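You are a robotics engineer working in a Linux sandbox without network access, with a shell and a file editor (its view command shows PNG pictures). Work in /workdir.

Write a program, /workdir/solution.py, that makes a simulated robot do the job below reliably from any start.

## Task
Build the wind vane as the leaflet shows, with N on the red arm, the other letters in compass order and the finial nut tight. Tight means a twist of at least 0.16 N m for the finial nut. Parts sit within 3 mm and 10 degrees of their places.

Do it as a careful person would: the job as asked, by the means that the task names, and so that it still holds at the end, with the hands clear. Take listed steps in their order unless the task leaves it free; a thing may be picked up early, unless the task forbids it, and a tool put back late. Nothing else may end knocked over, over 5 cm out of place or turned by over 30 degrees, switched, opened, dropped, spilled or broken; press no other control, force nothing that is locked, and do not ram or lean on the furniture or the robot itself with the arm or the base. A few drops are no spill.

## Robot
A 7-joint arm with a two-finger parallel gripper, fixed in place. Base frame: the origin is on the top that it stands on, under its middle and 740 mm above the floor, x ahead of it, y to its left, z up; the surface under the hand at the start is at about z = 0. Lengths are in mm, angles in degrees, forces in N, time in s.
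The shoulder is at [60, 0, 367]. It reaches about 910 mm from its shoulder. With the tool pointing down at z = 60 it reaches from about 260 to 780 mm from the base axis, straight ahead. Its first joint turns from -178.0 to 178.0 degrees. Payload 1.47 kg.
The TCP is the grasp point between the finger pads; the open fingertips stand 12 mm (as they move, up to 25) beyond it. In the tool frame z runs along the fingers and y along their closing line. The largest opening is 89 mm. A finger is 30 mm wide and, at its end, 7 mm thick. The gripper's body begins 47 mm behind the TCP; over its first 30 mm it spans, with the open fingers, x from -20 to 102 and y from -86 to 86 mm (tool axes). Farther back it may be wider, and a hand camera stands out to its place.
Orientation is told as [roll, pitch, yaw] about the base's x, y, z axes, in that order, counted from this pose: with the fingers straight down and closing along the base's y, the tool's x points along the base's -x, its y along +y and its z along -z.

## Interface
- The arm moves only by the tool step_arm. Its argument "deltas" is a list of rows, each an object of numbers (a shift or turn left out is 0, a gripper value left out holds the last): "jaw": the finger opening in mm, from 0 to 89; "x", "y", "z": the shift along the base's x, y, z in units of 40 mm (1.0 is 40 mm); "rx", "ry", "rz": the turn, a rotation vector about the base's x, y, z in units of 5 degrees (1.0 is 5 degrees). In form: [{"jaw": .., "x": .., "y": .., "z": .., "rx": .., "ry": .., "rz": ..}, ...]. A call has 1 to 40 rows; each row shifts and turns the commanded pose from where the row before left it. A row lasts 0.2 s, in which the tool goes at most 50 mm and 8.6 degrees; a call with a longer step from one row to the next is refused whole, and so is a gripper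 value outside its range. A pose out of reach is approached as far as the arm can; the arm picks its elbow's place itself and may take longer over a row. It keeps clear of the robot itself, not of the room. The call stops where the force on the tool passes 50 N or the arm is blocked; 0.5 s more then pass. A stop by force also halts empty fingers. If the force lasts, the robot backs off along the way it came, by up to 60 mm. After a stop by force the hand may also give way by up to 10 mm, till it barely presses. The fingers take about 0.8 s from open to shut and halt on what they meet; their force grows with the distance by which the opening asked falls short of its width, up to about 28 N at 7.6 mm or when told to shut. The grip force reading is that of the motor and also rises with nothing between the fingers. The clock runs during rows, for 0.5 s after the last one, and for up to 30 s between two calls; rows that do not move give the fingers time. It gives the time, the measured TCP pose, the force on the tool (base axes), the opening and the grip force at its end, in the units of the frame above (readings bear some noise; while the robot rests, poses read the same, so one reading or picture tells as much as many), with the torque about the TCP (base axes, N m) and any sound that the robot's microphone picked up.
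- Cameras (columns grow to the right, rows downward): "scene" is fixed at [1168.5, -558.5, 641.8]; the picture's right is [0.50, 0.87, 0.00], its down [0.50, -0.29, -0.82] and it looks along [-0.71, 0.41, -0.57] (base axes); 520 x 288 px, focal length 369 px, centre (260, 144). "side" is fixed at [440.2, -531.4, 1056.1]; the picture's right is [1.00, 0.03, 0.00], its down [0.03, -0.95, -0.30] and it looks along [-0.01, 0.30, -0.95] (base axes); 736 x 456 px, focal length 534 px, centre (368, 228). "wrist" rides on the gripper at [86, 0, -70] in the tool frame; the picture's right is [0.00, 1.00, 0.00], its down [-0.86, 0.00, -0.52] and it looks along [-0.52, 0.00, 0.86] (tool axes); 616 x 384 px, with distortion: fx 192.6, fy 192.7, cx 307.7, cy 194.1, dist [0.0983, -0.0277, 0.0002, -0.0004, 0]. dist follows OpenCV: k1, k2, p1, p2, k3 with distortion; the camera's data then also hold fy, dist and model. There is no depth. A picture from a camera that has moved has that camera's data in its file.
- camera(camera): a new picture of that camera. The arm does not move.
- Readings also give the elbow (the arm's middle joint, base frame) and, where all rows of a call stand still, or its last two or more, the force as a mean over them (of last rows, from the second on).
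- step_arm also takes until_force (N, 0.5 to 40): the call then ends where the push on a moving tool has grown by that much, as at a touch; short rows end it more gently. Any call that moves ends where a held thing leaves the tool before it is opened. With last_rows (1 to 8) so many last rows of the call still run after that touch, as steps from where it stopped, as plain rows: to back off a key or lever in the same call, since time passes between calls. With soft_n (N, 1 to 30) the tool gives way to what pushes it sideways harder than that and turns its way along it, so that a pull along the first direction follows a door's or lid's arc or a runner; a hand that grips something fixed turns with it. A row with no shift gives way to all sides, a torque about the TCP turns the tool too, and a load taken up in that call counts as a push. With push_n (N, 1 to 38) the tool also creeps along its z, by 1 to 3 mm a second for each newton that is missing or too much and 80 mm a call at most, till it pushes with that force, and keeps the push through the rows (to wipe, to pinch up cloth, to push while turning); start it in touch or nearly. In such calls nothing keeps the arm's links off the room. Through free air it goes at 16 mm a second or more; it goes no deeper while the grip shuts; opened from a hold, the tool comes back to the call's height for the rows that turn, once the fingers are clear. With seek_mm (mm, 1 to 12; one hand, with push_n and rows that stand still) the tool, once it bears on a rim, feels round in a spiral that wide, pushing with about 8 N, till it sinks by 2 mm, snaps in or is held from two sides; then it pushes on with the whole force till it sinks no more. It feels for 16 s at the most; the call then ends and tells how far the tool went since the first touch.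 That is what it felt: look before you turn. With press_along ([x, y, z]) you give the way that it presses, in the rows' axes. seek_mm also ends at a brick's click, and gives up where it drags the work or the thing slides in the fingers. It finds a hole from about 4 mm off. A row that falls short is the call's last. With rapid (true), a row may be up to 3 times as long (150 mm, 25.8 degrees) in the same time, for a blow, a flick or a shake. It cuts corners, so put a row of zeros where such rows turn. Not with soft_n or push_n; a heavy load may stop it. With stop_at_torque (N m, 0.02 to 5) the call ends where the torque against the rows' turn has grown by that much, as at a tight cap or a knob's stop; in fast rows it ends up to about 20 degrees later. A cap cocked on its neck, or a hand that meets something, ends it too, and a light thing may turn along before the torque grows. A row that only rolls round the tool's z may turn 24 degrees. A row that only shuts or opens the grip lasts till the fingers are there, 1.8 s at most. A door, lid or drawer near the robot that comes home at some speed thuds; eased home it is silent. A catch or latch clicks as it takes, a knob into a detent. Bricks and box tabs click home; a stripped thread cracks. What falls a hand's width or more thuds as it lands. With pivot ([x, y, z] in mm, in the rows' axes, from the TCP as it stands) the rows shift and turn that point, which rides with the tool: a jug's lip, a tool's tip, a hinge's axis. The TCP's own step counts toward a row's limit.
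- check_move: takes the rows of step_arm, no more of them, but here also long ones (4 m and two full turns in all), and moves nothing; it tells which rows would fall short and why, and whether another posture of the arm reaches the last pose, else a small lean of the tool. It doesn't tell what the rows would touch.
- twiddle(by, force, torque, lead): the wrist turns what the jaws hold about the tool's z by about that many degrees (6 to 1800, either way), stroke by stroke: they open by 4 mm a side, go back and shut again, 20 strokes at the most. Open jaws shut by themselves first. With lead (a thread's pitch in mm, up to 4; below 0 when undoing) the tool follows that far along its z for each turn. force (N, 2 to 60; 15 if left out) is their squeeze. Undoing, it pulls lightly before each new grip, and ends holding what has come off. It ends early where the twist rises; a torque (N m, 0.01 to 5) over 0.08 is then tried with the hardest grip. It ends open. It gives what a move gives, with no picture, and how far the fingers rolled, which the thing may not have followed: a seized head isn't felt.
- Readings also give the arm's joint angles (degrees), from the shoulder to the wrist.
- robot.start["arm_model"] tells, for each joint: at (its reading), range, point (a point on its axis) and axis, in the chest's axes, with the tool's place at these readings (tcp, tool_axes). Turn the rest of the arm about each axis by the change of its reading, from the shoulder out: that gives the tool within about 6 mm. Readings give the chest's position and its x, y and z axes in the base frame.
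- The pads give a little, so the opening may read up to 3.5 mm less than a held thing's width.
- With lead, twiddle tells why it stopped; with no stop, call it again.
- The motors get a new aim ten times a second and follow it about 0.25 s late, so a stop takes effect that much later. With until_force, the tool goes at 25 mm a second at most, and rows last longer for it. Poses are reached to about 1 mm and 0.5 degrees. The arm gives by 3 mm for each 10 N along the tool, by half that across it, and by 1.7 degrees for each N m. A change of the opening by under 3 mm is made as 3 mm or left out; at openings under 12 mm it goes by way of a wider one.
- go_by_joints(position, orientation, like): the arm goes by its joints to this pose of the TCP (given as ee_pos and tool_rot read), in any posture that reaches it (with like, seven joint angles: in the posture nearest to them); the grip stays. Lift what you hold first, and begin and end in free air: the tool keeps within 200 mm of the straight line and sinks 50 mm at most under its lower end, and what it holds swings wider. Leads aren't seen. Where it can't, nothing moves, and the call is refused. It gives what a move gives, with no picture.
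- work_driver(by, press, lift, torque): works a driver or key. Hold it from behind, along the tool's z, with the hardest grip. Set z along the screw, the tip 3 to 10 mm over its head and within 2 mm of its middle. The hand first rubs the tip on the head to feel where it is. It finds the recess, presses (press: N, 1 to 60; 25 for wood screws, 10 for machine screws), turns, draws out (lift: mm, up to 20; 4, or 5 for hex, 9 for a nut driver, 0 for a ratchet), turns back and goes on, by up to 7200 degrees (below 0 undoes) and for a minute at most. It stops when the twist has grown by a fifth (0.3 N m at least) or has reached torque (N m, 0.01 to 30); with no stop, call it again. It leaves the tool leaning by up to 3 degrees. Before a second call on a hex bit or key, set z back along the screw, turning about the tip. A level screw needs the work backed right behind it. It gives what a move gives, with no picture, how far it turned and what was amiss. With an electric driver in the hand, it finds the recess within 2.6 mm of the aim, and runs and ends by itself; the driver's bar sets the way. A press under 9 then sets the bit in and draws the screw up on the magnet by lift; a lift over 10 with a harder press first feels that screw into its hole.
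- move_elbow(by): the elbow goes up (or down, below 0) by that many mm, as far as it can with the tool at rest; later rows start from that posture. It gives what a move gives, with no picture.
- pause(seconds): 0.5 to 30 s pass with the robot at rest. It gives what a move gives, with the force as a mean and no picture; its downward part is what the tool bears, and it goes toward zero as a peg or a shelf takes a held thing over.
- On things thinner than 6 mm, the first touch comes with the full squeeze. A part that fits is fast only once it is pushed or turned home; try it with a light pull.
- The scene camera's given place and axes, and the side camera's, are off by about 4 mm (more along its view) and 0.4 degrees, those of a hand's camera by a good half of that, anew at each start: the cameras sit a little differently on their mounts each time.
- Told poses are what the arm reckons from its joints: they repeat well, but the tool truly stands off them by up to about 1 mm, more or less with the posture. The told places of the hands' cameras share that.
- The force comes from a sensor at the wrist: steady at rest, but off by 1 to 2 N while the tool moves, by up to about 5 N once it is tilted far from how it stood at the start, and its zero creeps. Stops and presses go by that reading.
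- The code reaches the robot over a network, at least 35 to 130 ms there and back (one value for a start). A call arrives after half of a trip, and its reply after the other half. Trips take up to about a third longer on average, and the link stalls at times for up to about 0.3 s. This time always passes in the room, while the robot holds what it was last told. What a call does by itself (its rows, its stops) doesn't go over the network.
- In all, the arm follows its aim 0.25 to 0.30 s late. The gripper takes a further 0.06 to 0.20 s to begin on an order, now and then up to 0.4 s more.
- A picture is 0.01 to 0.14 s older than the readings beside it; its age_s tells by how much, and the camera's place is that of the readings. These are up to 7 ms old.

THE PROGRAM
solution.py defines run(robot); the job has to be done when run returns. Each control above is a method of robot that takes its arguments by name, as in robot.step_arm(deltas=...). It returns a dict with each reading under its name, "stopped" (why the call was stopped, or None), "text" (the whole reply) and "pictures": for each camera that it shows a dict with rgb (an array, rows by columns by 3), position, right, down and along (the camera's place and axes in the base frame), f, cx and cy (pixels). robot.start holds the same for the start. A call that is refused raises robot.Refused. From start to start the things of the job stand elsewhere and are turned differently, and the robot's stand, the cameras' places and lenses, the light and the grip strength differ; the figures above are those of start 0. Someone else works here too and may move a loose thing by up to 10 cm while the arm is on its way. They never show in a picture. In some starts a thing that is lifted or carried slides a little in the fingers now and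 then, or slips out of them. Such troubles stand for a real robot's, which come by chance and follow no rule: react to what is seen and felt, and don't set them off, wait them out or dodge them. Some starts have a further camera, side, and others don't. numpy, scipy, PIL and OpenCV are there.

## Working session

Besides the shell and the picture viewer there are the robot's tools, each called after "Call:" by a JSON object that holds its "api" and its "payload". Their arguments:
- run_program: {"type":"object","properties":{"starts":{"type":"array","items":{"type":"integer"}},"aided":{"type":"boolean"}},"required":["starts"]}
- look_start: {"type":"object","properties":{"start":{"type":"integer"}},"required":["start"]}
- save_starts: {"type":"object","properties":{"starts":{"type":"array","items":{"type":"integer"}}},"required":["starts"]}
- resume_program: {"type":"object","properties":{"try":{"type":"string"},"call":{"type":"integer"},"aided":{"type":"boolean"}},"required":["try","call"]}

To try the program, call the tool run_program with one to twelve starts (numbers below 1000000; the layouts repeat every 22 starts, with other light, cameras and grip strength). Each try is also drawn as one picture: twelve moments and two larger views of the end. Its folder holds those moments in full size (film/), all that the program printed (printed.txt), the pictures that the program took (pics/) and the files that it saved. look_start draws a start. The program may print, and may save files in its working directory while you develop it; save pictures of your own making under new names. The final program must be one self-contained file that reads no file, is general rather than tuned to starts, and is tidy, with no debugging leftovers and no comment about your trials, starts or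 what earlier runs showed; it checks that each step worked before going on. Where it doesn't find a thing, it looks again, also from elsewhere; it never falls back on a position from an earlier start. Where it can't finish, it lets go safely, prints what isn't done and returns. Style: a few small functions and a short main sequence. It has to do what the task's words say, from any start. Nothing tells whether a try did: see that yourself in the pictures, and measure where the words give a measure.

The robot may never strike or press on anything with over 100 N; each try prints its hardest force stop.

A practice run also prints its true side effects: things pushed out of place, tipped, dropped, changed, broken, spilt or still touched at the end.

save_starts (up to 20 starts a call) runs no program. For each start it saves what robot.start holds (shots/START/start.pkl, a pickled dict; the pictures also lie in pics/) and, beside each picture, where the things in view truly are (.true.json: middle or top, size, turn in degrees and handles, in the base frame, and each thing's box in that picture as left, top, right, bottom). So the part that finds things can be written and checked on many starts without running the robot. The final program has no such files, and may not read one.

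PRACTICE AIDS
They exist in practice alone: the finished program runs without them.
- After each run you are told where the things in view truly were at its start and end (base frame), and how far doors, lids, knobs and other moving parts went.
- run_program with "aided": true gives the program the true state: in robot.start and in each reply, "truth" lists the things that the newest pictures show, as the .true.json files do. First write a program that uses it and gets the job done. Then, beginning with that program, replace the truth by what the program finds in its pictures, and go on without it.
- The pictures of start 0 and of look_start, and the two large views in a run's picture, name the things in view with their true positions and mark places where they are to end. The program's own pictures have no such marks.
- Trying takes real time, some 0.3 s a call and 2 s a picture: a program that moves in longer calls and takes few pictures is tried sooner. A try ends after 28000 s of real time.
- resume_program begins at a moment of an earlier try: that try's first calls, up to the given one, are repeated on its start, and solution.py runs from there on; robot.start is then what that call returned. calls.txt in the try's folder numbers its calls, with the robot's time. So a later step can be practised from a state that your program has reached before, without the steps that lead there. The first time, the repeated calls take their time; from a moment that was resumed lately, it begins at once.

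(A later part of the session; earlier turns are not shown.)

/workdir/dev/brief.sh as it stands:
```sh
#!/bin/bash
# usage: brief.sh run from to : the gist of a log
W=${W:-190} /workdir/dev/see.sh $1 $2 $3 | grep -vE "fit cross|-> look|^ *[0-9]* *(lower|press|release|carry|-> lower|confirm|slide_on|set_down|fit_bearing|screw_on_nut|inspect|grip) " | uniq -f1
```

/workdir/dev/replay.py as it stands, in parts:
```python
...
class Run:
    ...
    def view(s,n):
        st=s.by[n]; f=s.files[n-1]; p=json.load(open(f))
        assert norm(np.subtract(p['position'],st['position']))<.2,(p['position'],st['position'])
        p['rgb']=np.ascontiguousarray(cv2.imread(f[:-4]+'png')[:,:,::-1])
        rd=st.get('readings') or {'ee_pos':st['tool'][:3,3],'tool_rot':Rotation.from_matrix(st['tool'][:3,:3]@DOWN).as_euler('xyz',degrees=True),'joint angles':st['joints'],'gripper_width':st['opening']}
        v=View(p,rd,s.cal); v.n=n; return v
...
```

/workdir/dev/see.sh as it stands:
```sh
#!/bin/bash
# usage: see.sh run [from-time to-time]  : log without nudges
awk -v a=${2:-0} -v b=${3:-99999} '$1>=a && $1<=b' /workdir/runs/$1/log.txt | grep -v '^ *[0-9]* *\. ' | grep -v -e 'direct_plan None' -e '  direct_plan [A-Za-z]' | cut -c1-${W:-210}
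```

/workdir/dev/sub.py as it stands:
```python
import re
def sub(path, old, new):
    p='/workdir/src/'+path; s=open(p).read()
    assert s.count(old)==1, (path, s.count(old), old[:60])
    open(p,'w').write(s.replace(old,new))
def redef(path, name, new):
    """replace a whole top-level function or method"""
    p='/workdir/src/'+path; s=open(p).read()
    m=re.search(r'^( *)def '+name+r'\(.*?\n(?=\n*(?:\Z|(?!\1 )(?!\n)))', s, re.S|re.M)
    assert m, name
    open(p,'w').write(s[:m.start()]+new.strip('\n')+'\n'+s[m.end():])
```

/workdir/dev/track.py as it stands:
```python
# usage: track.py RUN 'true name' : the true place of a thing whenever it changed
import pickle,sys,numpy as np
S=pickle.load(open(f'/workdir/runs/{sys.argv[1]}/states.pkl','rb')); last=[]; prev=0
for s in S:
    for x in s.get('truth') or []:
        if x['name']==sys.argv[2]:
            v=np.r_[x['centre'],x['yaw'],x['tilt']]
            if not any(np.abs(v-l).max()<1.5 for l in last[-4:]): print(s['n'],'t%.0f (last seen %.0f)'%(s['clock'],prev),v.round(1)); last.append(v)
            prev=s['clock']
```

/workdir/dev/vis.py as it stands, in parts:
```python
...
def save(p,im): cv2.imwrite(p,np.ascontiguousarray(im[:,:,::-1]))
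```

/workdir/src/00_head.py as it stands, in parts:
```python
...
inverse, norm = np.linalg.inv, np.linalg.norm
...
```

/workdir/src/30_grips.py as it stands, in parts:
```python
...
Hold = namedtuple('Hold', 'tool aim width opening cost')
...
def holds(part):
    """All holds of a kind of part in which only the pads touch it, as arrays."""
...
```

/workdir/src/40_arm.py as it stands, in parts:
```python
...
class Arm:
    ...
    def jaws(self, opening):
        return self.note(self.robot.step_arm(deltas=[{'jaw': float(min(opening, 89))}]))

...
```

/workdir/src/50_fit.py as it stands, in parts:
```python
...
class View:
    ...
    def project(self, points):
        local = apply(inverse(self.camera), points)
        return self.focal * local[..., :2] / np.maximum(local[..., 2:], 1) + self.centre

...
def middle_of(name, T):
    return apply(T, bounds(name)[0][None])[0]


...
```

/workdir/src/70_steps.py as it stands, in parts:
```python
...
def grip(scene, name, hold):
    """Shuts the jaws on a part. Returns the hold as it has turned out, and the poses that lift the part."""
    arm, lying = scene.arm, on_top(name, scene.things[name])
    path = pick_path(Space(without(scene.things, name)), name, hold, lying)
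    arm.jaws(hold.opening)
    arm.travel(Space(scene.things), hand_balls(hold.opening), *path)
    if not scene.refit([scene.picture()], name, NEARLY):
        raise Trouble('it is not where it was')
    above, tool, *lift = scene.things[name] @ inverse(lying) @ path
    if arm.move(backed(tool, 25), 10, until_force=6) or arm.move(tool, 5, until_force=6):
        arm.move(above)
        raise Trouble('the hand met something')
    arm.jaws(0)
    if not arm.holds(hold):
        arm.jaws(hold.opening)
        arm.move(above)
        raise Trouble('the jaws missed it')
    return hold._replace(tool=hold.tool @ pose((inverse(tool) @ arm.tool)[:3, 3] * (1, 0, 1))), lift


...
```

Call:
{"api": "run_program", "payload": {"starts": [104,105,106,107,108,109,110,111,112,113,114,121], "aided": true}}

```text
start 104: the program ran to its end; ended at 1858 s after 1061 calls; force stops 0; side effects: none; picture: runs/040_start104/film.png
truly, at the start (base frame, mm): north letter middle [349.0, 48.0, 27.0], turned 52.0 degrees; east letter middle [203.0, -34.0, 27.0], turned -136.0 degrees; south letter middle [283.0, 91.0, 27.0], turned -3.0 degrees; west letter middle [348.0, -34.0, 27.0], turned 127.0 degrees; ball bearing middle [394.0, 341.0, 5.0], turned -82.0 degrees; cup hub middle [177.0, 108.0, 11.0], turned 36.0 degrees; wind scoop middle [732.0, 240.0, 21.0], turned -142.0 degrees; wind scoop middle [741.0, 396.0, 10.0], turned 135.0 degrees; wind scoop middle [568.0, 562.0, 9.0], turned 76.0 degrees; hub cover middle [463.0, 507.0, 15.0], turned -127.0 degrees; fish vane middle [585.0, 37.0, 32.0], turned 50.0 degrees; finial nut middle [469.0, 417.0, 14.0], turned 161.0 degrees; compass cross middle [470.0, 166.0, 73.0], turned 45.0 degrees; leaflet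 middle [241.0, 368.0, 133.0], turned 53.0 degrees; vane rest middle [585.0, 37.0, 12.0], turned 50.0 degrees; cup board middle [716.0, 280.0, 10.0], turned 36.0 degrees
truly, at the end (base frame, mm): north letter middle [395.0, 240.0, 41.0], turned 45.0 degrees; east letter middle [544.0, 240.0, 41.0], turned 45.0 degrees; south letter middle [544.0, 92.0, 41.0], turned 45.0 degrees; west letter middle [396.0, 92.0, 41.0], turned -134.0 degrees; ball bearing middle [470.0, 166.0, 55.0], turned 110.0 degrees; cup hub middle [469.0, 166.0, 71.0], turned 163.0 degrees; wind scoop middle [423.0, 153.0, 85.0], turned -167.0 degrees; wind scoop middle [481.0, 212.0, 85.0], turned 73.0 degrees; wind scoop middle [503.0, 132.0, 85.0], turned -47.0 degrees; hub cover middle [470.0, 166.0, 97.0], turned 23.0 degrees; fish vane middle [462.0, 158.0, 132.0], turned 45.0 degrees; finial nut middle [470.0, 166.0, 148.0], turned 103.0 degrees; compass cross middle [470.0, 166.0, 73.0], turned 45.0 degrees; vane rest middle [584.0, 37.0, 12.0], turned 50.0 degrees; cup board middle [720.0, 272.0, 10.0], turned 33.0 degrees; leaflet middle [240.0, 368.0, 133.0], turned 52.0 degrees
scoop 2: the jaws missed it
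scoop 2: the jaws missed it
scoop 2: the jaws missed it
scoop 2: the jaws missed it
scoop 2: the jaws missed it
The wind vane is built.

start 105: the program ran to its end; ended at 1572 s after 884 calls; force stops 0; side effects: none; picture: runs/040_start105/film.png
truly, at the start (base frame, mm): north letter middle [293.0, 37.0, 27.0], turned -72.0 degrees; east letter middle [368.0, -33.0, 27.0], turned -103.0 degrees; south letter middle [203.0, -69.0, 27.0], turned 19.0 degrees; west letter middle [269.0, 258.0, 27.0], turned 16.0 degrees; ball bearing middle [248.0, -39.0, 5.0], turned -16.0 degrees; cup hub middle [220.0, 79.0, 11.0], turned 170.0 degrees; wind scoop middle [574.0, 280.0, 29.0], turned 71.0 degrees; wind scoop middle [645.0, 132.0, 9.0], turned -179.0 degrees; wind scoop middle [601.0, 486.0, 9.0], turned -5.0 degrees; hub cover middle [356.0, 556.0, 15.0], turned 117.0 degrees; fish vane middle [514.0, 36.0, 32.0], turned 48.0 degrees; finial nut middle [514.0, 455.0, 14.0], turned 85.0 degrees; leaflet middle [151.0, 415.0, 133.0], turned 46.0 degrees; compass cross middle [399.0, 166.0, 73.0], turned 45.0 degrees
truly, at the end (base frame, mm): north letter middle [324.0, 240.0, 41.0], turned 45.0 degrees; east letter middle [472.0, 239.0, 41.0], turned 44.0 degrees; south letter middle [472.0, 91.0, 41.0], turned 45.0 degrees; west letter middle [324.0, 91.0, 41.0], turned 45.0 degrees; ball bearing middle [398.0, 165.0, 55.0], turned -108.0 degrees; cup hub middle [398.0, 165.0, 71.0], turned 162.0 degrees; wind scoop middle [351.0, 153.0, 85.0], turned -167.0 degrees; wind scoop middle [410.0, 212.0, 85.0], turned 73.0 degrees; wind scoop middle [431.0, 131.0, 85.0], turned -48.0 degrees; hub cover middle [398.0, 165.0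, 97.0], turned -176.0 degrees; fish vane middle [390.0, 158.0, 132.0], turned 44.0 degrees; finial nut middle [398.0, 165.0, 148.0], turned -44.0 degrees; compass cross middle [398.0, 165.0, 73.0], turned 45.0 degrees; vane rest middle [514.0, 36.0, 12.0], turned 48.0 degrees; cup board middle [569.0, 300.0, 10.0], turned 58.0 degrees
The wind vane is built.

start 106: the program ran to its end; ended at 2097 s after 1204 calls; force stops 0; side effects: none; picture: runs/040_start106/film.png
truly, at the start (base frame, mm): north letter middle [362.0, 22.0, 27.0], turned 89.0 degrees; east letter middle [207.0, 128.0, 27.0], turned 124.0 degrees; south letter middle [440.0, -70.0, 27.0], turned -104.0 degrees; west letter middle [564.0, 18.0, 27.0], turned -120.0 degrees; ball bearing middle [267.0, -152.0, 5.0], turned 5.0 degrees; cup hub middle [241.0, 63.0, 11.0], turned 21.0 degrees; wind scoop middle [684.0, 211.0, 9.0], turned -44.0 degrees; wind scoop middle [745.0, 296.0, 9.0], turned 27.0 degrees; wind scoop middle [570.0, 280.0, 9.0], turned 141.0 degrees; hub cover middle [721.0, 449.0, 15.0], turned 108.0 degrees; fish vane middle [556.0, 82.0, 32.0], turned 45.0 degrees; finial nut middle [451.0, 533.0, 14.0], turned -152.0 degrees; vane rest middle [555.0, 81.0, 12.0], turned 45.0 degrees
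truly, at the end (base frame, mm): north letter middle [358.0, 274.0, 41.0], turned 46.0 degrees; east letter middle [507.0, 276.0, 41.0], turned 46.0 degrees; south letter middle [509.0, 129.0, 41.0], turned 45.0 degrees; west letter middle [361.0, 126.0, 41.0], turned -134.0 degrees; ball bearing middle [434.0, 202.0, 55.0], turned -173.0 degrees; cup hub middle [434.0, 201.0, 71.0], turned 161.0 degrees; wind scoop middle [467.0, 166.0, 85.0], turned -50.0 degrees; wind scoop middle [448.0, 248.0, 85.0], turned 70.0 degrees; wind scoop middle [387.0, 190.0, 85.0], turned -170.0 degrees; hub cover middle [434.0, 201.0, 97.0], turned -78.0 degrees; fish vane middle [426.0, 193.0, 132.0], turned 46.0 degrees; finial nut middle [433.0, 202.0, 148.0], turned -113.0 degrees; compass cross middle [433.0, 202.0, 73.0], turned 46.0 degrees; vane rest middle [554.0, 81.0, 12.0], turned 45.0 degrees; cup board middle [573.0, 373.0, 10.0], turned 55.0 degrees
S: it does not sit on its seat
scoop 1: the held thing left the tool; the commanded pose is now the measured one
The wind vane is built.

start 107: the program ran to its end; ended at 1561 s after 884 calls; force stops 0; side effects: none; picture: runs/040_start107/film.png
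truly, at the start (base frame, mm): north letter middle [731.0, -85.0, 27.0], turned -154.0 degrees; east letter middle [688.0, -298.0, 27.0], turned 122.0 degrees; south letter middle [807.0, 59.0, 27.0], turned 60.0 degrees; west letter middle [735.0, -203.0, 27.0], turned -71.0 degrees; ball bearing middle [730.0, 58.0, 5.0], turned -43.0 degrees; cup hub middle [759.0, -12.0, 11.0], turned 16.0 degrees; wind scoop middle [483.0, -302.0, 9.0], turned -169.0 degrees; wind scoop middle [189.0, -178.0, 9.0], turned 104.0 degrees; wind scoop middle [343.0, -124.0, 21.0], turned 22.0 degrees; hub cover middle [377.0, -312.0, 15.0], turned -101.0 degrees; fish vane middle [456.0, 56.0, 32.0], turned 170.0 degrees; finial nut middle [211.0, -304.0, 14.0], turned 162.0 degrees; cup board middle [277.0, -115.0, 10.0], turned -174.0 degrees; compass cross middle [550.0, -135.0, 73.0], turned -180.0 degrees; leaflet middle [667.0, -455.0, 133.0], turned -180.0 degrees
truly, at the end (base frame, mm): north letter middle [547.0, -238.0, 41.0], turned 180.0 degrees; east letter middle [442.0, -133.0, 41.0], turned 180.0 degrees; south letter middle [547.0, -29.0, 41.0], turned 180.0 degrees; west letter middle [652.0, -134.0, 41.0], turned 180.0 degrees; ball bearing middle [547.0, -134.0, 55.0], turned -8.0 degrees; cup hub middle [547.0, -133.0, 71.0], turned -59.0 degrees; wind scoop middle [507.0, -160.0, 85.0], turned -149.0 degrees; wind scoop middle [590.0, -155.0, 85.0], turned -29.0 degrees; wind scoop middle [545.0, -85.0, 85.0], turned 91.0 degrees; hub cover middle [547.0, -134.0, 97.0], turned -159.0 degrees; fish vane middle [558.0, -134.0, 132.0], turned -180.0 degrees; finial nut middle [547.0, -134.0, 148.0], turned -30.0 degrees; compass cross middle [547.0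, -134.0, 73.0], turned 180.0 degrees; leaflet middle [667.0, -455.0, 133.0], turned -180.0 degrees; vane rest middle [516.0, 52.0, 12.0], turned 174.0 degrees; cup board middle [276.0, -116.0, 10.0], turned -175.0 degrees
The wind vane is built.

start 108: the program ran to its end; ended at 1619 s after 903 calls; force stops 0; side effects: none; picture: runs/040_start108/film.png
truly, at the start (base frame, mm): north letter middle [634.0, -97.0, 27.0], turned -166.0 degrees; east letter middle [624.0, 44.0, 27.0], turned -6.0 degrees; south letter middle [774.0, -52.0, 27.0], turned -157.0 degrees; west letter middle [863.0, -119.0, 27.0], turned -25.0 degrees; ball bearing middle [652.0, 2.0, 5.0], turned 167.0 degrees; cup hub middle [673.0, -189.0, 11.0], turned 6.0 degrees; wind scoop middle [261.0, 41.0, 9.0], turned -173.0 degrees; wind scoop middle [278.0, -284.0, 9.0], turned -3.0 degrees; wind scoop middle [253.0, 16.0, 9.0], turned -2.0 degrees; hub cover middle [37.0, -313.0, 15.0], turned 74.0 degrees; fish vane middle [472.0, 35.0, 32.0], turned 179.0 degrees; finial nut middle [174.0, -235.0, 14.0], turned 74.0 degrees; vane rest middle [425.0, 42.0, 12.0], turned 174.0 degrees; compass cross middle [450.0, -135.0, 73.0], turned -180.0 degrees
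truly, at the end (base frame, mm): north letter middle [448.0, -240.0, 41.0], turned -179.0 degrees; east letter middle [344.0, -135.0, 41.0], turned 180.0 degrees; south letter middle [448.0, -30.0, 41.0], turned -180.0 degrees; west letter middle [554.0, -135.0, 41.0], turned 180.0 degrees; ball bearing middle [448.0, -134.0, 55.0], turned 108.0 degrees; cup hub middle [448.0, -135.0, 71.0], turned 57.0 degrees; wind scoop middle [490.0, -160.0, 85.0], turned -33.0 degrees; wind scoop middle [449.0, -87.0, 85.0], turned 87.0 degrees; wind scoop middle [406.0, -158.0, 85.0], turned -153.0 degrees; hub cover middle [448.0, -135.0, 97.0], turned 70.0 degrees; fish vane middle [459.0, -135.0, 132.0], turned -180.0 degrees; finial nut middle [448.0, -134.0, 148.0], turned 156.0 degrees; compass cross middle [448.0, -134.0, 73.0], turned -180.0 degrees; leaflet middle [531.0, -456.0, 133.0], turned 177.0 degrees; vane rest middle [425.0, 42.0, 12.0], turned 174.0 degrees; cup board middle [227.0, -102.0, 10.0], turned -178.0 degrees
The wind vane is built.

start 109: the program ran to its end; ended at 2003 s after 1089 calls; force stops 0; side effects: none; picture: runs/040_start109/film.png
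truly, at the start (base frame, mm): north letter middle [279.0, -52.0, 27.0], turned 81.0 degrees; east letter middle [322.0, 245.0, 27.0], turned 27.0 degrees; south letter middle [416.0, -61.0, 27.0], turned -97.0 degrees; west letter middle [263.0, 16.0, 27.0], turned -83.0 degrees; ball bearing middle [378.0, 36.0, 5.0], turned -28.0 degrees; cup hub middle [352.0, -39.0, 11.0], turned 137.0 degrees; wind scoop middle [680.0, 255.0, 21.0], turned -174.0 degrees; wind scoop middle [762.0, 299.0, 9.0], turned 62.0 degrees; wind scoop middle [659.0, 480.0, 9.0], turned -46.0 degrees; hub cover middle [490.0, 421.0, 15.0], turned 6.0 degrees; fish vane middle [586.0, 37.0, 32.0], turned -136.0 degrees; finial nut middle [809.0, 243.0, 14.0], turned -9.0 degrees; leaflet middle [204.0, 434.0, 133.0], turned 42.0 degrees; compass cross middle [470.0, 166.0, 73.0], turned 45.0 degrees
truly, at the end (base frame, mm): north letter middle [393.0, 238.0, 41.0], turned 45.0 degrees; east letter middle [542.0, 238.0, 41.0], turned 46.0 degrees; south letter middle [542.0, 90.0, 41.0], turned 46.0 degrees; west letter middle [393.0, 90.0, 41.0], turned -135.0 degrees; ball bearing middle [467.0, 164.0, 55.0], turned 62.0 degrees; cup hub middle [467.0, 164.0, 71.0], turned -76.0 degrees; wind scoop middle [478.0, 211.0, 85.0], turned 75.0 degrees; wind scoop middle [421.0, 150.0, 85.0], turned -166.0 degrees; wind scoop middle [502.0, 131.0, 85.0], turned -45.0 degrees; hub cover middle [468.0, 164.0, 97.0], turned -121.0 degrees; fish vane middle [460.0, 156.0, 132.0], turned 46.0 degrees; finial nut middle [467.0, 164.0, 148.0], turned -93.0 degrees; compass cross middle [467.0, 164.0, 73.0], turned 45.0 degrees; vane rest middle [572.0, 3.0, 12.0], turned 50.0 degrees; cup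 board middle [651.0, 308.0, 10.0], turned 46.0 degrees
scoop 2: the held thing left the tool; the commanded pose is now the measured one
scoop 3: the held thing left the tool; the commanded pose is now the measured one
The wind vane is built.

start 110: the program ran to its end; ended at 2535 s after 1446 calls; force stops 0; side effects: none; picture: runs/040_start110/film.png
truly, at the start (base frame, mm): north letter middle [247.0, -95.0, 27.0], turned -136.0 degrees; east letter middle [208.0, -215.0, 27.0], turned 151.0 degrees; south letter middle [294.0, -231.0, 27.0], turned 45.0 degrees; west letter middle [290.0, 53.0, 27.0], turned 64.0 degrees; ball bearing middle [88.0, -291.0, 5.0], turned -33.0 degrees; cup hub middle [249.0, -26.0, 11.0], turned -86.0 degrees; wind scoop middle [561.0, -293.0, 9.0], turned 103.0 degrees; wind scoop middle [703.0, -302.0, 25.0], turned 78.0 degrees; wind scoop middle [765.0, 49.0, 9.0], turned -12.0 degrees; hub cover middle [643.0, 15.0, 15.0], turned -147.0 degrees; fish vane middle [380.0, -289.0, 32.0], turned 172.0 degrees; finial nut middle [779.0, -233.0, 14.0], turned 165.0 degrees; vane rest middle [441.0, -286.0, 12.0], turned -7.0 degrees
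truly, at the end (base frame, mm): north letter middle [449.0, -10.0, 41.0], turned 0.0 degrees; east letter middle [554.0, -115.0, 41.0], turned -1.0 degrees; south letter middle [449.0, -220.0, 41.0], turned 0.0 degrees; west letter middle [345.0, -115.0, 41.0], turned 180.0 degrees; ball bearing middle [449.0, -115.0, 55.0], turned 175.0 degrees; cup hub middle [449.0, -115.0, 71.0], turned 2.0 degrees; wind scoop middle [406.0, -94.0, 85.0], turned 153.0 degrees; wind scoop middle [453.0, -163.0, 85.0], turned -88.0 degrees; wind scoop middle [489.0, -87.0, 85.0], turned 32.0 degrees; hub cover middle [449.0, -115.0, 97.0], turned 119.0 degrees; fish vane middle [438.0, -115.0, 132.0], turned 0.0 degrees; finial nut middle [449.0, -115.0, 148.0], turned -149.0 degrees; compass cross middle [449.0, -115.0, 73.0], turned 0.0 degrees; vane rest middle [441.0, -286.0, 12.0], turned -7.0 degrees; cup board middle [655.0, -205.0, 10.0], turned -4.0 degrees
scoop 1: it does not sit on its seat
nut: it slipped out
nut: the held thing left the tool; the commanded pose is now the measured one
nut: it slipped out
The wind vane is built.

start 111: the program ran to its end; ended at 1664 s after 929 calls; force stops 0; side effects: none; picture: runs/040_start111/film.png
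truly, at the start (base frame, mm): north letter middle [690.0, -62.0, 27.0], turned -101.0 degrees; east letter middle [568.0, -313.0, 27.0], turned -72.0 degrees; south letter middle [627.0, -71.0, 27.0], turned 129.0 degrees; west letter middle [681.0, 4.0, 27.0], turned -71.0 degrees; ball bearing middle [683.0, -153.0, 5.0], turned -101.0 degrees; cup hub middle [814.0, -30.0, 11.0], turned -111.0 degrees; wind scoop middle [91.0, -219.0, 9.0], turned -30.0 degrees; wind scoop middle [282.0, -76.0, 9.0], turned 78.0 degrees; wind scoop middle [152.0, -312.0, 9.0], turned 19.0 degrees; hub cover middle [305.0, -311.0, 15.0], turned -92.0 degrees; fish vane middle [294.0, 24.0, 25.0], turned -177.0 degrees; finial nut middle [159.0, -244.0, 14.0], turned -176.0 degrees; leaflet middle [478.0, -471.0, 133.0], turned -175.0 degrees
truly, at the end (base frame, mm): north letter middle [449.0, -240.0, 41.0], turned 179.0 degrees; east letter middle [345.0, -135.0, 41.0], turned -180.0 degrees; south letter middle [450.0, -30.0, 41.0], turned 179.0 degrees; west letter middle [554.0, -135.0, 41.0], turned -179.0 degrees; ball bearing middle [449.0, -135.0, 55.0], turned -60.0 degrees; cup hub middle [450.0, -135.0, 71.0], turned 57.0 degrees; wind scoop middle [408.0, -159.0, 86.0], turned -152.0 degrees; wind scoop middle [492.0, -159.0, 85.0], turned -32.0 degrees; wind scoop middle [450.0, -87.0, 85.0], turned 87.0 degrees; hub cover middle [449.0, -135.0, 97.0], turned -7.0 degrees; fish vane middle [461.0, -135.0, 132.0], turned 180.0 degrees; finial nut middle [449.0, -135.0, 148.0], turned -97.0 degrees; compass cross middle [449.0, -135.0, 73.0], turned 180.0 degrees; leaflet middle [478.0, -471.0, 133.0], turned -175.0 degrees; vane rest middle [460.0, 33.0,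 12.0], turned -177.0 degrees; cup board middle [205.0, -115.0, 10.0], turned -180.0 degrees
The wind vane is built.

start 112: the program ran to its end; ended at 1663 s after 945 calls; force stops 0; side effects: none; picture: runs/040_start112/film.png
truly, at the start (base frame, mm): north letter middle [664.0, -315.0, 27.0], turned -137.0 degrees; east letter middle [464.0, -387.0, 27.0], turned -56.0 degrees; south letter middle [767.0, -461.0, 27.0], turned 47.0 degrees; west letter middle [759.0, -182.0, 27.0], turned -152.0 degrees; ball bearing middle [691.0, -446.0, 5.0], turned 106.0 degrees; cup hub middle [745.0, -332.0, 11.0], turned 14.0 degrees; wind scoop middle [293.0, 57.0, 16.0], turned -131.0 degrees; wind scoop middle [376.0, -69.0, 9.0], turned 55.0 degrees; wind scoop middle [332.0, -290.0, 9.0], turned 170.0 degrees; hub cover middle [194.0, -117.0, 15.0], turned -65.0 degrees; fish vane middle [521.0, 35.0, 20.0], turned 152.0 degrees; finial nut middle [379.0, 143.0, 14.0], turned -63.0 degrees; compass cross middle [506.0, -201.0, 73.0], turned 135.0 degrees; vane rest middle [627.0, -82.0, 12.0], turned 135.0 degrees; leaflet middle [313.0, -477.0, 133.0], turned 130.0 degrees; cup board middle [313.0, -17.0, 10.0], turned 127.0 degrees
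truly, at the end (base frame, mm): north letter middle [429.0, -276.0, 41.0], turned 136.0 degrees; east letter middle [430.0, -128.0, 41.0], turned 135.0 degrees; south letter middle [578.0, -128.0, 41.0], turned 135.0 degrees; west letter middle [578.0, -276.0, 41.0], turned 135.0 degrees; ball bearing middle [504.0, -202.0, 55.0], turned 67.0 degrees; cup hub middle [503.0, -201.0, 71.0], turned -108.0 degrees; wind scoop middle [457.0, -189.0, 85.0], turned 162.0 degrees; wind scoop middle [538.0, -168.0, 85.0], turned 42.0 degrees; wind scoop middle [516.0, -248.0, 85.0], turned -78.0 degrees; hub cover middle [503.0, -201.0, 97.0], turned -15.0 degrees; fish vane middle [511.0, -209.0, 132.0], turned 135.0 degrees; finial nut middle [504.0, -202.0, 148.0], turned -64.0 degrees; compass cross middle [504.0, -202.0, 73.0], turned 135.0 degrees; vane rest middle [627.0, -82.0, 12.0], turned 135.0 degrees; leaflet middle [313.0, -477.0, 133.0], turned 130.0 degrees; cup board middle [313.0, -17.0, 10.0], turned 127.0 degrees
bearing: it slipped out
The wind vane is built.

start 113: the program ran to its end; ended at 1673 s after 965 calls; force stops 0; side effects: none; picture: runs/040_start113/film.png
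truly, at the start (base frame, mm): north letter middle [683.0, -309.0, 27.0], turned 146.0 degrees; east letter middle [762.0, -65.0, 27.0], turned -122.0 degrees; south letter middle [776.0, -224.0, 27.0], turned 46.0 degrees; west letter middle [702.0, -96.0, 27.0], turned 84.0 degrees; ball bearing middle [778.0, 10.0, 5.0], turned 37.0 degrees; cup hub middle [804.0, -153.0, 11.0], turned -160.0 degrees; wind scoop middle [315.0, -128.0, 21.0], turned -47.0 degrees; wind scoop middle [289.0, 24.0, 9.0], turned 94.0 degrees; wind scoop middle [577.0, -282.0, 9.0], turned 23.0 degrees; hub cover middle [230.0, -341.0, 15.0], turned 62.0 degrees; fish vane middle [516.0, 71.0, 20.0], turned -174.0 degrees; finial nut middle [132.0, -198.0, 14.0], turned -179.0 degrees; compass cross middle [550.0, -135.0, 73.0], turned -180.0 degrees; vane rest middle [540.0, 27.0, 12.0], turned 179.0 degrees; cup board middle [298.0, -187.0, 10.0], turned 171.0 degrees; leaflet middle [568.0, -468.0, 133.0], turned 177.0 degrees
truly, at the end (base frame, mm): north letter middle [550.0, -240.0, 41.0], turned -180.0 degrees; east letter middle [445.0, -135.0, 41.0], turned 179.0 degrees; south letter middle [549.0, -30.0, 41.0], turned 179.0 degrees; west letter middle [654.0, -136.0, 41.0], turned -180.0 degrees; ball bearing middle [549.0, -135.0, 55.0], turned 164.0 degrees; cup hub middle [550.0, -135.0, 71.0], turned 60.0 degrees; wind scoop middle [548.0, -87.0, 85.0], turned 90.0 degrees; wind scoop middle [593.0, -158.0, 85.0], turned -30.0 degrees; wind scoop middle [509.0, -161.0, 85.0], turned -150.0 degrees; hub cover middle [549.0, -135.0, 97.0], turned 85.0 degrees; fish vane middle [560.0, -136.0, 132.0], turned 180.0 degrees; finial nut middle [549.0, -135.0, 148.0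], turned 81.0 degrees; compass cross middle [549.0, -135.0, 73.0], turned -180.0 degrees; leaflet middle [568.0, -468.0, 133.0], turned 177.0 degrees; vane rest middle [540.0, 27.0, 12.0], turned 179.0 degrees; cup board middle [297.0, -187.0, 10.0], turned 171.0 degrees
The wind vane is built.

start 114: the program ran to its end; ended at 1544 s after 893 calls; force stops 0; side effects: none; picture: runs/040_start114/film.png
truly, at the start (base frame, mm): north letter middle [650.0, 354.0, 27.0], turned 2.0 degrees; east letter middle [598.0, 483.0, 27.0], turned 133.0 degrees; south letter middle [491.0, 523.0, 27.0], turned -99.0 degrees; west letter middle [684.0, 401.0, 27.0], turned -60.0 degrees; ball bearing middle [425.0, 101.0, 5.0], turned 6.0 degrees; cup hub middle [582.0, 558.0, 11.0], turned 114.0 degrees; wind scoop middle [290.0, -3.0, 9.0], turned 146.0 degrees; wind scoop middle [306.0, 102.0, 30.0], turned 170.0 degrees; wind scoop middle [208.0, 45.0, 9.0], turned -137.0 degrees; hub cover middle [452.0, 27.0, 15.0], turned -79.0 degrees; fish vane middle [287.0, 347.0, 32.0], turned 42.0 degrees; finial nut middle [284.0, 262.0, 14.0], turned 68.0 degrees; vane rest middle [306.0, 389.0, 12.0], turned -133.0 degrees; compass cross middle [484.0, 293.0, 73.0], turned -135.0 degrees; cup board middle [256.0, 134.0, 10.0], turned -128.0 degrees
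truly, at the end (base frame, mm): north letter middle [559.0, 219.0, 41.0], turned -135.0 degrees; east letter middle [410.0, 219.0, 41.0], turned -135.0 degrees; south letter middle [410.0, 368.0, 41.0], turned -136.0 degrees; west letter middle [559.0, 367.0, 41.0], turned 45.0 degrees; ball bearing middle [484.0, 293.0, 55.0], turned -157.0 degrees; cup hub middle [484.0, 293.0, 71.0], turned -136.0 degrees; wind scoop middle [531.0, 307.0, 85.0], turned 15.0 degrees; wind scoop middle [449.0, 327.0, 85.0], turned 134.0 degrees; wind scoop middle [473.0, 246.0, 85.0], turned -106.0 degrees; hub cover middle [484.0, 293.0, 97.0], turned 8.0 degrees; fish vane middle [492.0, 301.0, 132.0], turned -135.0 degrees; finial nut middle [484.0, 293.0, 148.0], turned -159.0 degrees; compass cross middle [484.0, 293.0, 73.0], turned -135.0 degrees; leaflet middle [755.0, 64.0, 133.0], turned -136.0 degrees; vane rest middle [306.0, 389.0, 12.0], turned -133.0 degrees; cup board middle [256.0, 134.0, 10.0], turned -128.0 degrees
bearing: the held thing left the tool; the commanded pose is now the measured one
The wind vane is built.

start 121: the program ran to its end; ended at 1789 s after 982 calls; force stops 0; side effects: none; picture: runs/040_start121/film.png
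truly, at the start (base frame, mm): north letter middle [249.0, -140.0, 27.0], turned 115.0 degrees; east letter middle [112.0, -195.0, 27.0], turned -89.0 degrees; south letter middle [313.0, -122.0, 27.0], turned 119.0 degrees; west letter middle [215.0, -78.0, 27.0], turned -61.0 degrees; ball bearing middle [196.0, 128.0, 5.0], turned -9.0 degrees; cup hub middle [220.0, -205.0, 11.0], turned 109.0 degrees; wind scoop middle [716.0, 153.0, 10.0], turned 72.0 degrees; wind scoop middle [300.0, 139.0, 15.0], turned 26.0 degrees; wind scoop middle [533.0, 226.0, 30.0], turned -114.0 degrees; hub cover middle [509.0, 329.0, 15.0], turned -39.0 degrees; fish vane middle [371.0, -230.0, 20.0], turned 51.0 degrees; finial nut middle [576.0, 398.0, 14.0], turned -166.0 degrees; vane rest middle [448.0, -98.0, 12.0], turned 45.0 degrees; compass cross middle [364.0, 60.0, 73.0], turned 45.0 degrees; cup board middle [602.0, 210.0, 10.0], turned 69.0 degrees
truly, at the end (base frame, mm): north letter middle [287.0, 132.0, 41.0], turned 45.0 degrees; east letter middle [435.0, 132.0, 41.0], turned 44.0 degrees; south letter middle [435.0, -16.0, 41.0], turned 45.0 degrees; west letter middle [286.0, -15.0, 41.0], turned 45.0 degrees; ball bearing middle [361.0, 58.0, 55.0], turned 172.0 degrees; cup hub middle [361.0, 58.0, 71.0], turned 168.0 degrees; wind scoop middle [398.0, 27.0, 86.0], turned -42.0 degrees; wind scoop middle [369.0, 106.0, 85.0], turned 78.0 degrees; wind scoop middle [315.0, 42.0, 85.0], turned -162.0 degrees; hub cover middle [361.0, 58.0, 97.0], turned -76.0 degrees; fish vane middle [353.0, 50.0, 132.0], turned 45.0 degrees; finial nut middle [361.0, 58.0, 148.0], turned -2.0 degrees; compass cross middle [361.0, 58.0, 73.0], turned 45.0 degrees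; vane rest middle [448.0, -98.0, 12.0], turned 45.0 degrees; cup board middle [602.0, 210.0, 10.0], turned 69.0 degrees; leaflet middle [249.0, 367.0, 133.0], turned 69.0 degrees
The wind vane is built.
```

```bash
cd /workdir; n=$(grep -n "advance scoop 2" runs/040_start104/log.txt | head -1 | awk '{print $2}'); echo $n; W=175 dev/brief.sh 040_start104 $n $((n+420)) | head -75
```

```text
901
  901     spin hub [-0.1 -0.2 -0.8] err[-0.2 -0.   0. ][0. 0.] yaw on cross -1
  901     fit scoop 1 [70, 71] share 0.59 moved [ 0.  -0.1 -2.2] [4.2 2.4 0.6] err[0.4 1.3 0.2][4. 2. 1.]
  901  advance scoop 2
  920    -> search scoop 0.81 err[-0.2  0.7  0.5][-1.  0. -0.] scoop 0.80 err[-0.2  0.7  0.4][-1.  0. -0.] scoop 0.77 err[-0.1  0.7  0.4][-2.  2. -1.] 1s
  920   staging_plan scoop 2
  920    -> direct_plan Plan(Hold(w36 c103 skew0) lean 46 at [452.4 161.6  68. ] up [-0.  0.  1.]) 1s
  920   -> staging_plan Plan(Hold(w36 c184 skew0) lean 62 at [581.1 464.4  16.3] up [ 0.9 -0.4  0. ]) 2s
  929    fit scoop 2 [75] share 0.58 moved [-1.9 -1.7 -1.8] [1.8 0.1 1.3] err[-2.1 -0.8 -1.9][1. 1. 1.]
  935    shut 31.6 F [0.4 0.1 3.5] lean 59
  937   !! grip the jaws missed it
  937  !! advance the jaws missed it
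  937  advance scoop 2
  958    -> search scoop 0.75 err[-0.5  0.   0.5][-1.  0. -1.] scoop 0.69 err[-0.7 -0.   0.8][ 2. -3.  0.] scoop 0.59 err[ 0.1 -0.  -0.2][-6.  8. -3.] 1s
  958   staging_plan scoop 2
  958   -> staging_plan None 2s
  958   staging_plan scoop 2
  958    staging_plan scoop 2
  958    -> staging_plan Plan(Hold(w36 c122 skew0) lean 30 at [389.7 -21.7   0.3] up [0. 0. 1.]) 2s
  958   -> staging_plan Plan(Hold(w36 c104 skew0) lean 29 at [399.  -47.3   8.4] up [-0.  1. -0.]) 3s
  969    fit scoop 2 [79] share 0.65 moved [ 0.5 -0.2  0.3] [-0.2  0.6  0.7] err[ 0.  -0.1  0.8][-1.  1.  0.]
  974    shut 28.0 F [ 0.9 -0.2  5.6] lean 28
  976   !! grip the jaws missed it
  976  !! advance the jaws missed it
  976  advance scoop 2
  994    -> search scoop 0.79 err[-0.2  0.1  0.4][-1. -1. -0.] scoop 0.75 err[-0.1  0.   0.3][-2.  1. -1.] scoop 0.75 err[-0.4  0.   0.8][ 1. -3.  1.] 1s
  994   staging_plan scoop 2
  994    -> direct_plan Plan(Hold(w36 c31 skew0) lean 60 at [452.4 161.6  68. ] up [-0.  0.  1.]) 1s
  994   -> staging_plan Plan(Hold(w36 c183 skew0) lean 62 at [418.9 324.6  16.3] up [ 0.9 -0.4  0. ]) 1s
 1001    fit scoop 2 [83] share 0.61 moved [-0.6 -1.  -1.4] [ 2.  -0.1  1.5] err[-0.8 -1.  -1. ][1. 1. 1.]
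 1006    shut 30.8 F [0.9 0.2 3.1] lean 59
 1008   !! grip the jaws missed it
 1008  !! advance the jaws missed it
 1008  advance scoop 2
 1026    -> search scoop 0.82 err[-0.3 -0.2  0.7][-0. -1. -0.] scoop 0.81 err[-0.2 -0.1  0.5][ 0. -1. -0.] scoop 0.63 err[ 0.2 -0.1 -0. ][-6.  7. -2.] 1s
 1026   staging_plan scoop 2
 1026   -> staging_plan None 3s
 1026   staging_plan scoop 2
 1026    staging_plan scoop 2
 1026    -> staging_plan None 2s
 1026    staging_plan scoop 2
 1026    -> staging_plan None 2s
 1026    staging_plan scoop 2
 1026    -> staging_plan None 2s
 1026    staging_plan scoop 2
 1026    -> staging_plan Plan(Hold(w14 c50 skew0) lean 55 at [342.7 -38.7  62.2] up [-0.9 -0.4  0. ]) 2s
 1026   -> staging_plan Plan(Hold(w36 c106 skew0) lean 30 at [338.5 -64.3   7.8] up [ 0.  1. -0.]) 8s
 1043    fit scoop 2 [87] share 0.65 moved [ 0.5 -0.8  0.4] [-0.1  0.5 -0.3] err[ 0.6 -0.8  0.2][1. 1. 0.]
 1047    shut 28.4 F [0.3 0.1 4.6] lean 30
 1050   !! grip the jaws missed it
 1050  !! advance the jaws missed it
 1050  advance scoop 2
 1062    -> search scoop 0.80 err[0.2 0.8 0.3][-1. -1. -1.] scoop 0.79 err[0.3 0.9 0.1][-1.  0. -1.] scoop 0.74 err[0.1 0.7 0.6][ 1. -3. -0.] 1s
 1062   staging_plan scoop 2
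 1062    -> direct_plan Plan(Hold(w36 c31 skew0) lean 60 at [452.4 161.6  68. ] up [-0.  0.  1.]) 1s
 1062   -> staging_plan Plan(Hold(w36 c182 skew0) lean 62 at [340.7 -35.1  16.3] up [ 0.9 -0.4  0. ]) 1s
 1069    fit scoop 2 [91] share 0.61 moved [-0.4 -0.7 -0.7] [ 0.7 -0.   0.7] err[ 0.1 -0.1 -0.5][1. 1. 0.]
 1073    shut 30.8 F [0.9 0.  3.1] lean 58
 1076   !! grip the jaws missed it
 1076  !! advance the jaws missed it
 1076  advance scoop 2
 1093    -> search scoop 0.81 err[-0.3  0.5  0.6][-1.  1. -0.] scoop 0.75 err[-0.1  0.5  0.5][-2.  2. -1.] scoop 0.75 err[-0.3  0.5  0.8][-0. -1.  0.] 1s
 1093   staging_plan scoop 2
 1093    -> direct_plan Plan(Hold(w36 c83 skew0) lean 50 at [474.8 183.3  68. ] up [-0. -0.  1.]) 1s
 1093   -> staging_plan Plan(Hold(w36 c185 skew0) lean 62 at [425.7 365.1  16.3] up [ 0.9 -0.4  0. ]) 1s
 1103    fit scoop 2 [95] share 0.61 moved [ 0.4 -0.5 -0.9] [ 1.9 -0.   1. ] err[ 0.1  0.  -0.4][1. 1. 1.]
 1107    shut 32.0 F [0.3 0.2 2.1] lean 59
 1120    INHAND scoop 2 96 lean 62 camup -0.8 nominal err[-2.5 -0.5 -0.6][-17.  11.   5.] used err[-1.7 -0.9 -1.1][-17.   9.   4.] w 31.6
 1143  advance scoop 2
 1160    -> search scoop 0.80 err[-0.7  0.4 -0.9][ 2. -2.  0.] scoop 0.66 err[-0.5  0.1 -0.1][  2. -10.  -1.] scoop 0.51 err[-8.5  2.7  8.4][ -13. -172.   26.] 1s
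 1160    fit nut [97, 98, 99] share 0.66 moved [ 0.2 -0.1  0.2] [-0.   0.  -0.4] err[-0.5  0.7  0.6]1.0
 1160   -> direct_plan Plan(Hold(w36 c86 skew0) lean 50 at [474.8 183.3  68. ] up [-0. -0.  1.]) 1s
 1170    fit scoop 2 [100] share 0.60 moved [ 0.2  0.2 -0.6] [-0.4  0.9  0.1] err[-0.5  0.6 -1.6][ 2. -1.  0.]
 1174    shut 36.0 F [0.  0.  1.5] lean 40
 1183    INHAND scoop 2 101 lean 50 camup -0.8 nominal err[-1.2  0.7 -0.7][ 0. -0.  1.] used err[-1.4  0.5  0.1][-0.  1.  1.] w 36.0
 1183    fit hub [101] share 0.52 moved [ 0.  -0.3  0.5] [ 0.  -0.2 -3.2] err[-0.9 -0.4  0.5][ 0. -3.]
```

```bash
cd /workdir && cat > /tmp/v.py <<'EOF'
exec(open('/workdir/dev/replay.py').read())
R=Run('040_start104')
def crop(n,name,T=None):
    v=R.view(n); th=R.by[n]['things']; T=th[name] if T is None else T
    c=v.project(middle_of(name,T)[None])[0].astype(int); x0,y0=np.maximum(c-(150,110),0)
    im=np.uint8(255*(v.rgb/255)**.7)[y0:y0+220,x0:x0+300]; return cv2.resize(im,(450,330),interpolation=cv2.INTER_CUBIC)
s=R.by[96]; h=Hold(*s['hold'])
ims=[crop(75,'scoop 2'),crop(79,'scoop 2'),crop(87,'scoop 2'),crop(95,'scoop 2'),crop(96,'scoop 2',s['tool']@inverse(h.tool)),crop(92,'scoop 2')]
save('/tmp/a.png',np.vstack([np.hstack(ims[:3]),np.hstack(ims[3:])]))
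print(h.tool.round(2))
EOF
python /tmp/v.py; python dev/track.py 040_start104 'wind scoop' | head -30; grep -h "shut" runs/0{36,37,39,40}*/log.txt | awk '{w=int($3+0.5); c[w]++} END{for(k in c) printf "%s:%s ",k,c[k]}' | tr ' ' '\n' | sort -n | tr '\n' ' '
```

```text
[[-0.43 -0.5  -0.75 62.96]
 [ 0.87  0.   -0.5  19.02]
 [ 0.25 -0.87  0.43 12.4 ]
 [ 0.    0.    0.    1.  ]]
1 t5 (last seen 0) [ 732.  240.   21. -142.   90.]
1 t5 (last seen 5) [741. 396.  10. 135.  90.]
1 t5 (last seen 5) [568. 562.   9.  76.  90.]
64 t798 (last seen 798) [435. 342.  46. -89.  89.]
65 t828 (last seen 828) [435. 344.   9. -89.  90.]
66 t833 (last seen 828) [ 732.  240.   21. -142.   90.]
66 t833 (last seen 833) [741. 396.  10. 135.  90.]
69 t861 (last seen 861) [505. 131. 134. -47.   1.]
70 t896 (last seen 896) [505. 131.  84. -46.   5.]
76 t943 (last seen 929) [ 734.  233.   21. -145.   90.]
76 t943 (last seen 943) [742. 396.  10. 138.  90.]
80 t980 (last seen 980) [743. 394.  10. 132.  90.]
84 t1013 (last seen 1013) [744. 394.  10. 135.  90.]
84 t1013 (last seen 1013) [505. 131.  84. -46.   5.]
85 t1019 (last seen 1013) [ 734.  232.   21. -145.   90.]
88 t1052 (last seen 1052) [744. 391.  10. 129.  90.]
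96 t1120 (last seen 1120) [ 437.  344.   79. -125.   89.]
97 t1150 (last seen 1150) [ 430.  321.    9. -108.   90.]
97 t1150 (last seen 1150) [505. 131.  84. -46.   5.]
98 t1154 (last seen 1150) [ 734.  232.   21. -145.   90.]
101 t1183 (last seen 1183) [483. 213. 133.  73.   0.]
102 t1219 (last seen 1219) [483. 214.  84.  72.   5.]
102 t1219 (last seen 1219) [504. 131.  84. -48.   5.]
108 t1273 (last seen 1256) [364. -39.  46.  60.  89.]
109 t1304 (last seen 1273) [363. -39.   9.  60.  90.]
113 t1347 (last seen 1327) [ 422.  154.  132. -169.    3.]
113 t1347 (last seen 1347) [483. 214.  84.  72.   5.]
113 t1347 (last seen 1347) [504. 131.  84. -48.   5.]
114 t1383 (last seen 1347) [ 422.  153.   84. -167.    6.]
128 t1581 (last seen 1535) [ 423.  153.   85. -167.    2.]
0:33 5:126 13:2 14:31 18:6 19:21 20:41 21:1 24:1 25:11 26:23 27:5 28:44 29:2 30:17 31:2 32:2 34:3 35:10 36:99 52:20 53:12 54:33 
```

View /tmp/a.png

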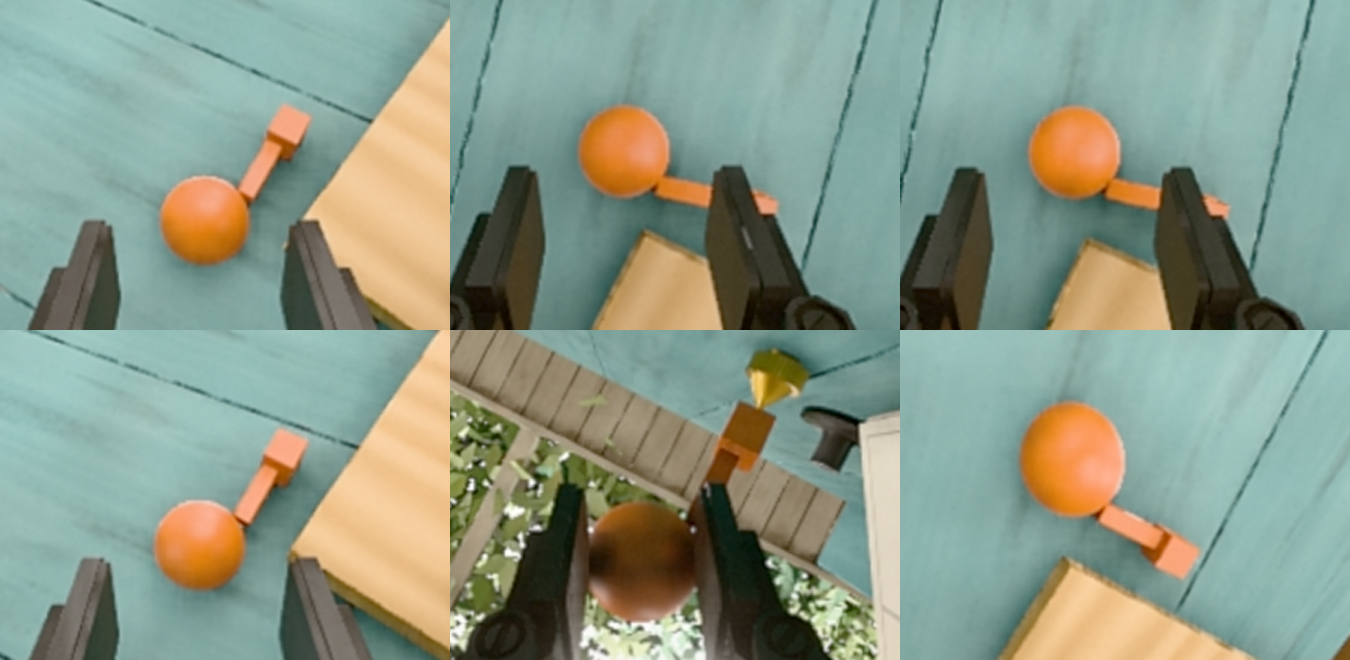

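```bash
cd /workdir && python - <<'EOF'
exec(open('/workdir/dev/sub.py').read())
sub('70_steps.py',"""    if not arm.holds(hold):
        arm.jaws(hold.opening)""","""    if not 0.75 * hold.width - 1 < arm.opening < hold.width + 4:
        arm.jaws(hold.opening)""")
EOF
t=$(grep "!! confirm" runs/040_start106/log.txt | head -1 | awk '{print $1}'); awk -v a=$((t-110)) -v b=$((t+75)) '$1>=a && $1<=b' runs/040_start106/log.txt | cut -c1-170 | head -90
```

```text
  389     -> look views[51, 52] 1s
  389     fit cross [51, 52] share 0.59 moved [-0.6 -0.5  0.1] [-0.1  0.1 -0.1] err[ 0.1  0.2 -0.8][-0.  0.  0.]
  389     fit W [51, 52] share 0.62 moved [ 0.1 -0.3  0.1] [-0.4 -0.1 -0.6] err[-0.   0.5 -0.5][-0.  0. -1.]
  389  advance S
  389   inspect S
  404    -> look views[53, 54, 55] 1s
  404    -> search S 0.98 err[-0.6  0.7 -0.5][ 0. -0.  0.] S 0.90 err[-0.6  0.7 -0.5][   0.   -0. -180.] S 0.90 err[-0.6  0.7 -0.5][   0.   -0. -180.] 0s
  404    fit vane [53, 54, 55] share 0.46 moved [-0.4  0.9  0.2] [0.3 0.1 0.2] err[ 0.2  2.8 -0.3][ 0. -1.  0.]
  404   direct_plan S
  404   -> direct_plan Plan(Hold(w5 c0 skew0) lean 0 at [509.2 127.9  13. ] up [-0.  0.  1.]) 2s
  404   grip S Hold(w5 c0 skew0)
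  412    fit S [56] share 0.56 moved [0.2 0.1 0.4] [-0.1  0.1 -0.1] err[-0.4  0.8 -0.1][-0.  0.  0.]
  416    shut 4.8 F [-0.2 -0.2 -0.2] lean 0
  419   slide_on S Plan(Hold(w5 c0 skew0) lean 0 at [509.2 127.9  13. ] up [-0.  0.  1.])
  419    carry S Plan(Hold(w5 c0 skew0) lean 0 at [509.2 127.9  13. ] up [-0.  0.  1.]) 11.5
  429    INHAND S 57 lean 0 camup 0.0 nominal err[0.6 1.8 3.6][0. 0. 0.] used err[-0.4  0.8  2.2][-2.  2.  1.] w 5.2
  429    fit cross [57] share 0.61 moved [-0.7  0.6 -0.8] [ 0.  -0.   0.1] err[-0.6  0.8 -1.6][-0.  0.  0.]
  433    . 0.0 [508.9 129.   75. ] F [-0.2 -0.1 -0.4] 5.2
  433    lower 6
  434     . [ 0.3  0.3 -2.8] [509.4 129.2  74.9] F [-1.8 -0.7  4.4] 5.2
  438     . circle 1.1 [510.7 129.7  75.1] F [-0.8 -0.5  3.8] 5.2
  441     . circle 1.7 [511.2 129.3  74.8] F [-0.6 -1.6  3.8] 5.2
  441    -> lower False 0s
  442    . [0. 0. 4.] [509.6 129.3  76. ] F [-0.3 -0.2 -0.4] 5.2
  443    lower 6
  447     . circle 1.1 [508.3 130.1  74.8] F [-1.4 -0.6  4. ] 5.2
  450     . circle 1.7 [507.6 128.1  72.5] F [ 0.1 -2.8 -1.8] 5.2
  452     . [ 0.6  1.5 -0.9] [507.7 128.3  72.5] F [-1.3 -4.4  0.5] 5.2
  453     . [ 0.5  1.3 -0.9] [508.9 129.7  71.4] F [-1.8 -5.   1. ] 5.2
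  454     . [-0.3  0.4 -0.9] [508.7 129.7  71.3] F [-0.6 -5.7  1.7] 5.2
  454    -> lower False 0s
  456    . [0. 0. 4.] [508.6 133.8  75.1] F [-0.2 -0.1 -0.3] 5.2
  457    STOP stopped in row 4: the held thing left the tool; the commanded pose is now the measured one [510.3 127.5  73.9] [ 0.  -0.2  0.1] 0.0
  457    lower 6
  457    -> lower True 0s
  457    release S Hold(w5 c0 skew0)
  461    confirm S
  475     -> look views[58, 59] 1s
  475     fit cross [58, 59] share 0.56 moved [0.2 0.4 0.4] [ 0.  -0.3  0.8] err[-0.4  0.2 -1.1][ 0. -0. -0.]
  475     fit S [58, 59] share 0.20 moved [-1.1  0.8 -0.9] [0.5 1.4 0.8] err[-55.  -32.9  24.5][  -2.    1. -169.]
  475     lose S
  488     -> look views[60, 61, 62] 2s
  488     fit cross [60, 61, 62] share 0.52 moved [0.6 0.  0.6] [-0.3  0.4  0.2] err[ 0.2  0.3 -0.5][-0.  0.  0.]
  488     lose S
  488    !! confirm it does not sit on its seat
  488   !! slide_on it does not sit on its seat
  505   -> look views[63, 64] 2s
  505   fit cross [63, 64] share 0.60 moved [ 0.  -0.3  0.1] [ 0.1 -0.2 -0.1] err[ 0.3 -0.  -0.5][-0.  0.  0.]
  505  !! advance it does not sit on its seat
  505  advance S
  505   find_on_cross S
  519    -> look views[65, 66] 1s
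  519    fit cross [65, 66] share 0.53 moved [-0.3 -0.2 -0.9] [0.1 0.1 0.2] err[-0.1 -0.2 -1.3][-0.  0.  0.]
  519   -> find_on_cross False 2s
  519   find_again S
  537    -> look views[67, 68, 69] 2s
  537    -> search S 0.78 err[-0.8  0.2 -1. ][108.  79. 121.] S 0.78 err[-0.8  0.2 -1. ][108.  79. 121.] S 0.62 err[-0.8  0.1 -0.9][-56.  77.  -0.] 2s
  537    discovered S err[-0.8  0.2 -1. ][108.  79. 121.] |
  537   -> find_again True 3s
  537   inspect S
  553    -> look views[70, 71, 72] 1s
  553    -> search S 0.86 err[-0.9  0.5 -0.9][-108.  -79. -120.] S 0.67 err[-0.9  0.5 -0.9][-57.  78.   0.] S 0.26 err[-12.4  -4.6  12.3][   0.   -0. -163.] 1s
  553    fit vane [70, 71, 72] share 0.51 moved [ 0.4 -1.2  0.9] [-0.1  0.6 -0.3] err[0.6 1.5 0.6][-0. -0.  0.]
  553   direct_plan S
  553   -> direct_plan Plan(Hold(w5 c50 skew0) lean 70 at [510.5 130.   12.6] up [-0.  0.  1.]) 1s
  553   grip S Hold(w5 c50 skew0)
  559    fit S [73] share 0.70 moved [-0.1  0.6  0.2] [ 0.   0.9 -0.8] err[-0.9  1.1 -0.7][-109.  -78. -120.]
  563    shut 4.8 F [-0.5 -0.4  0. ] lean 27
```

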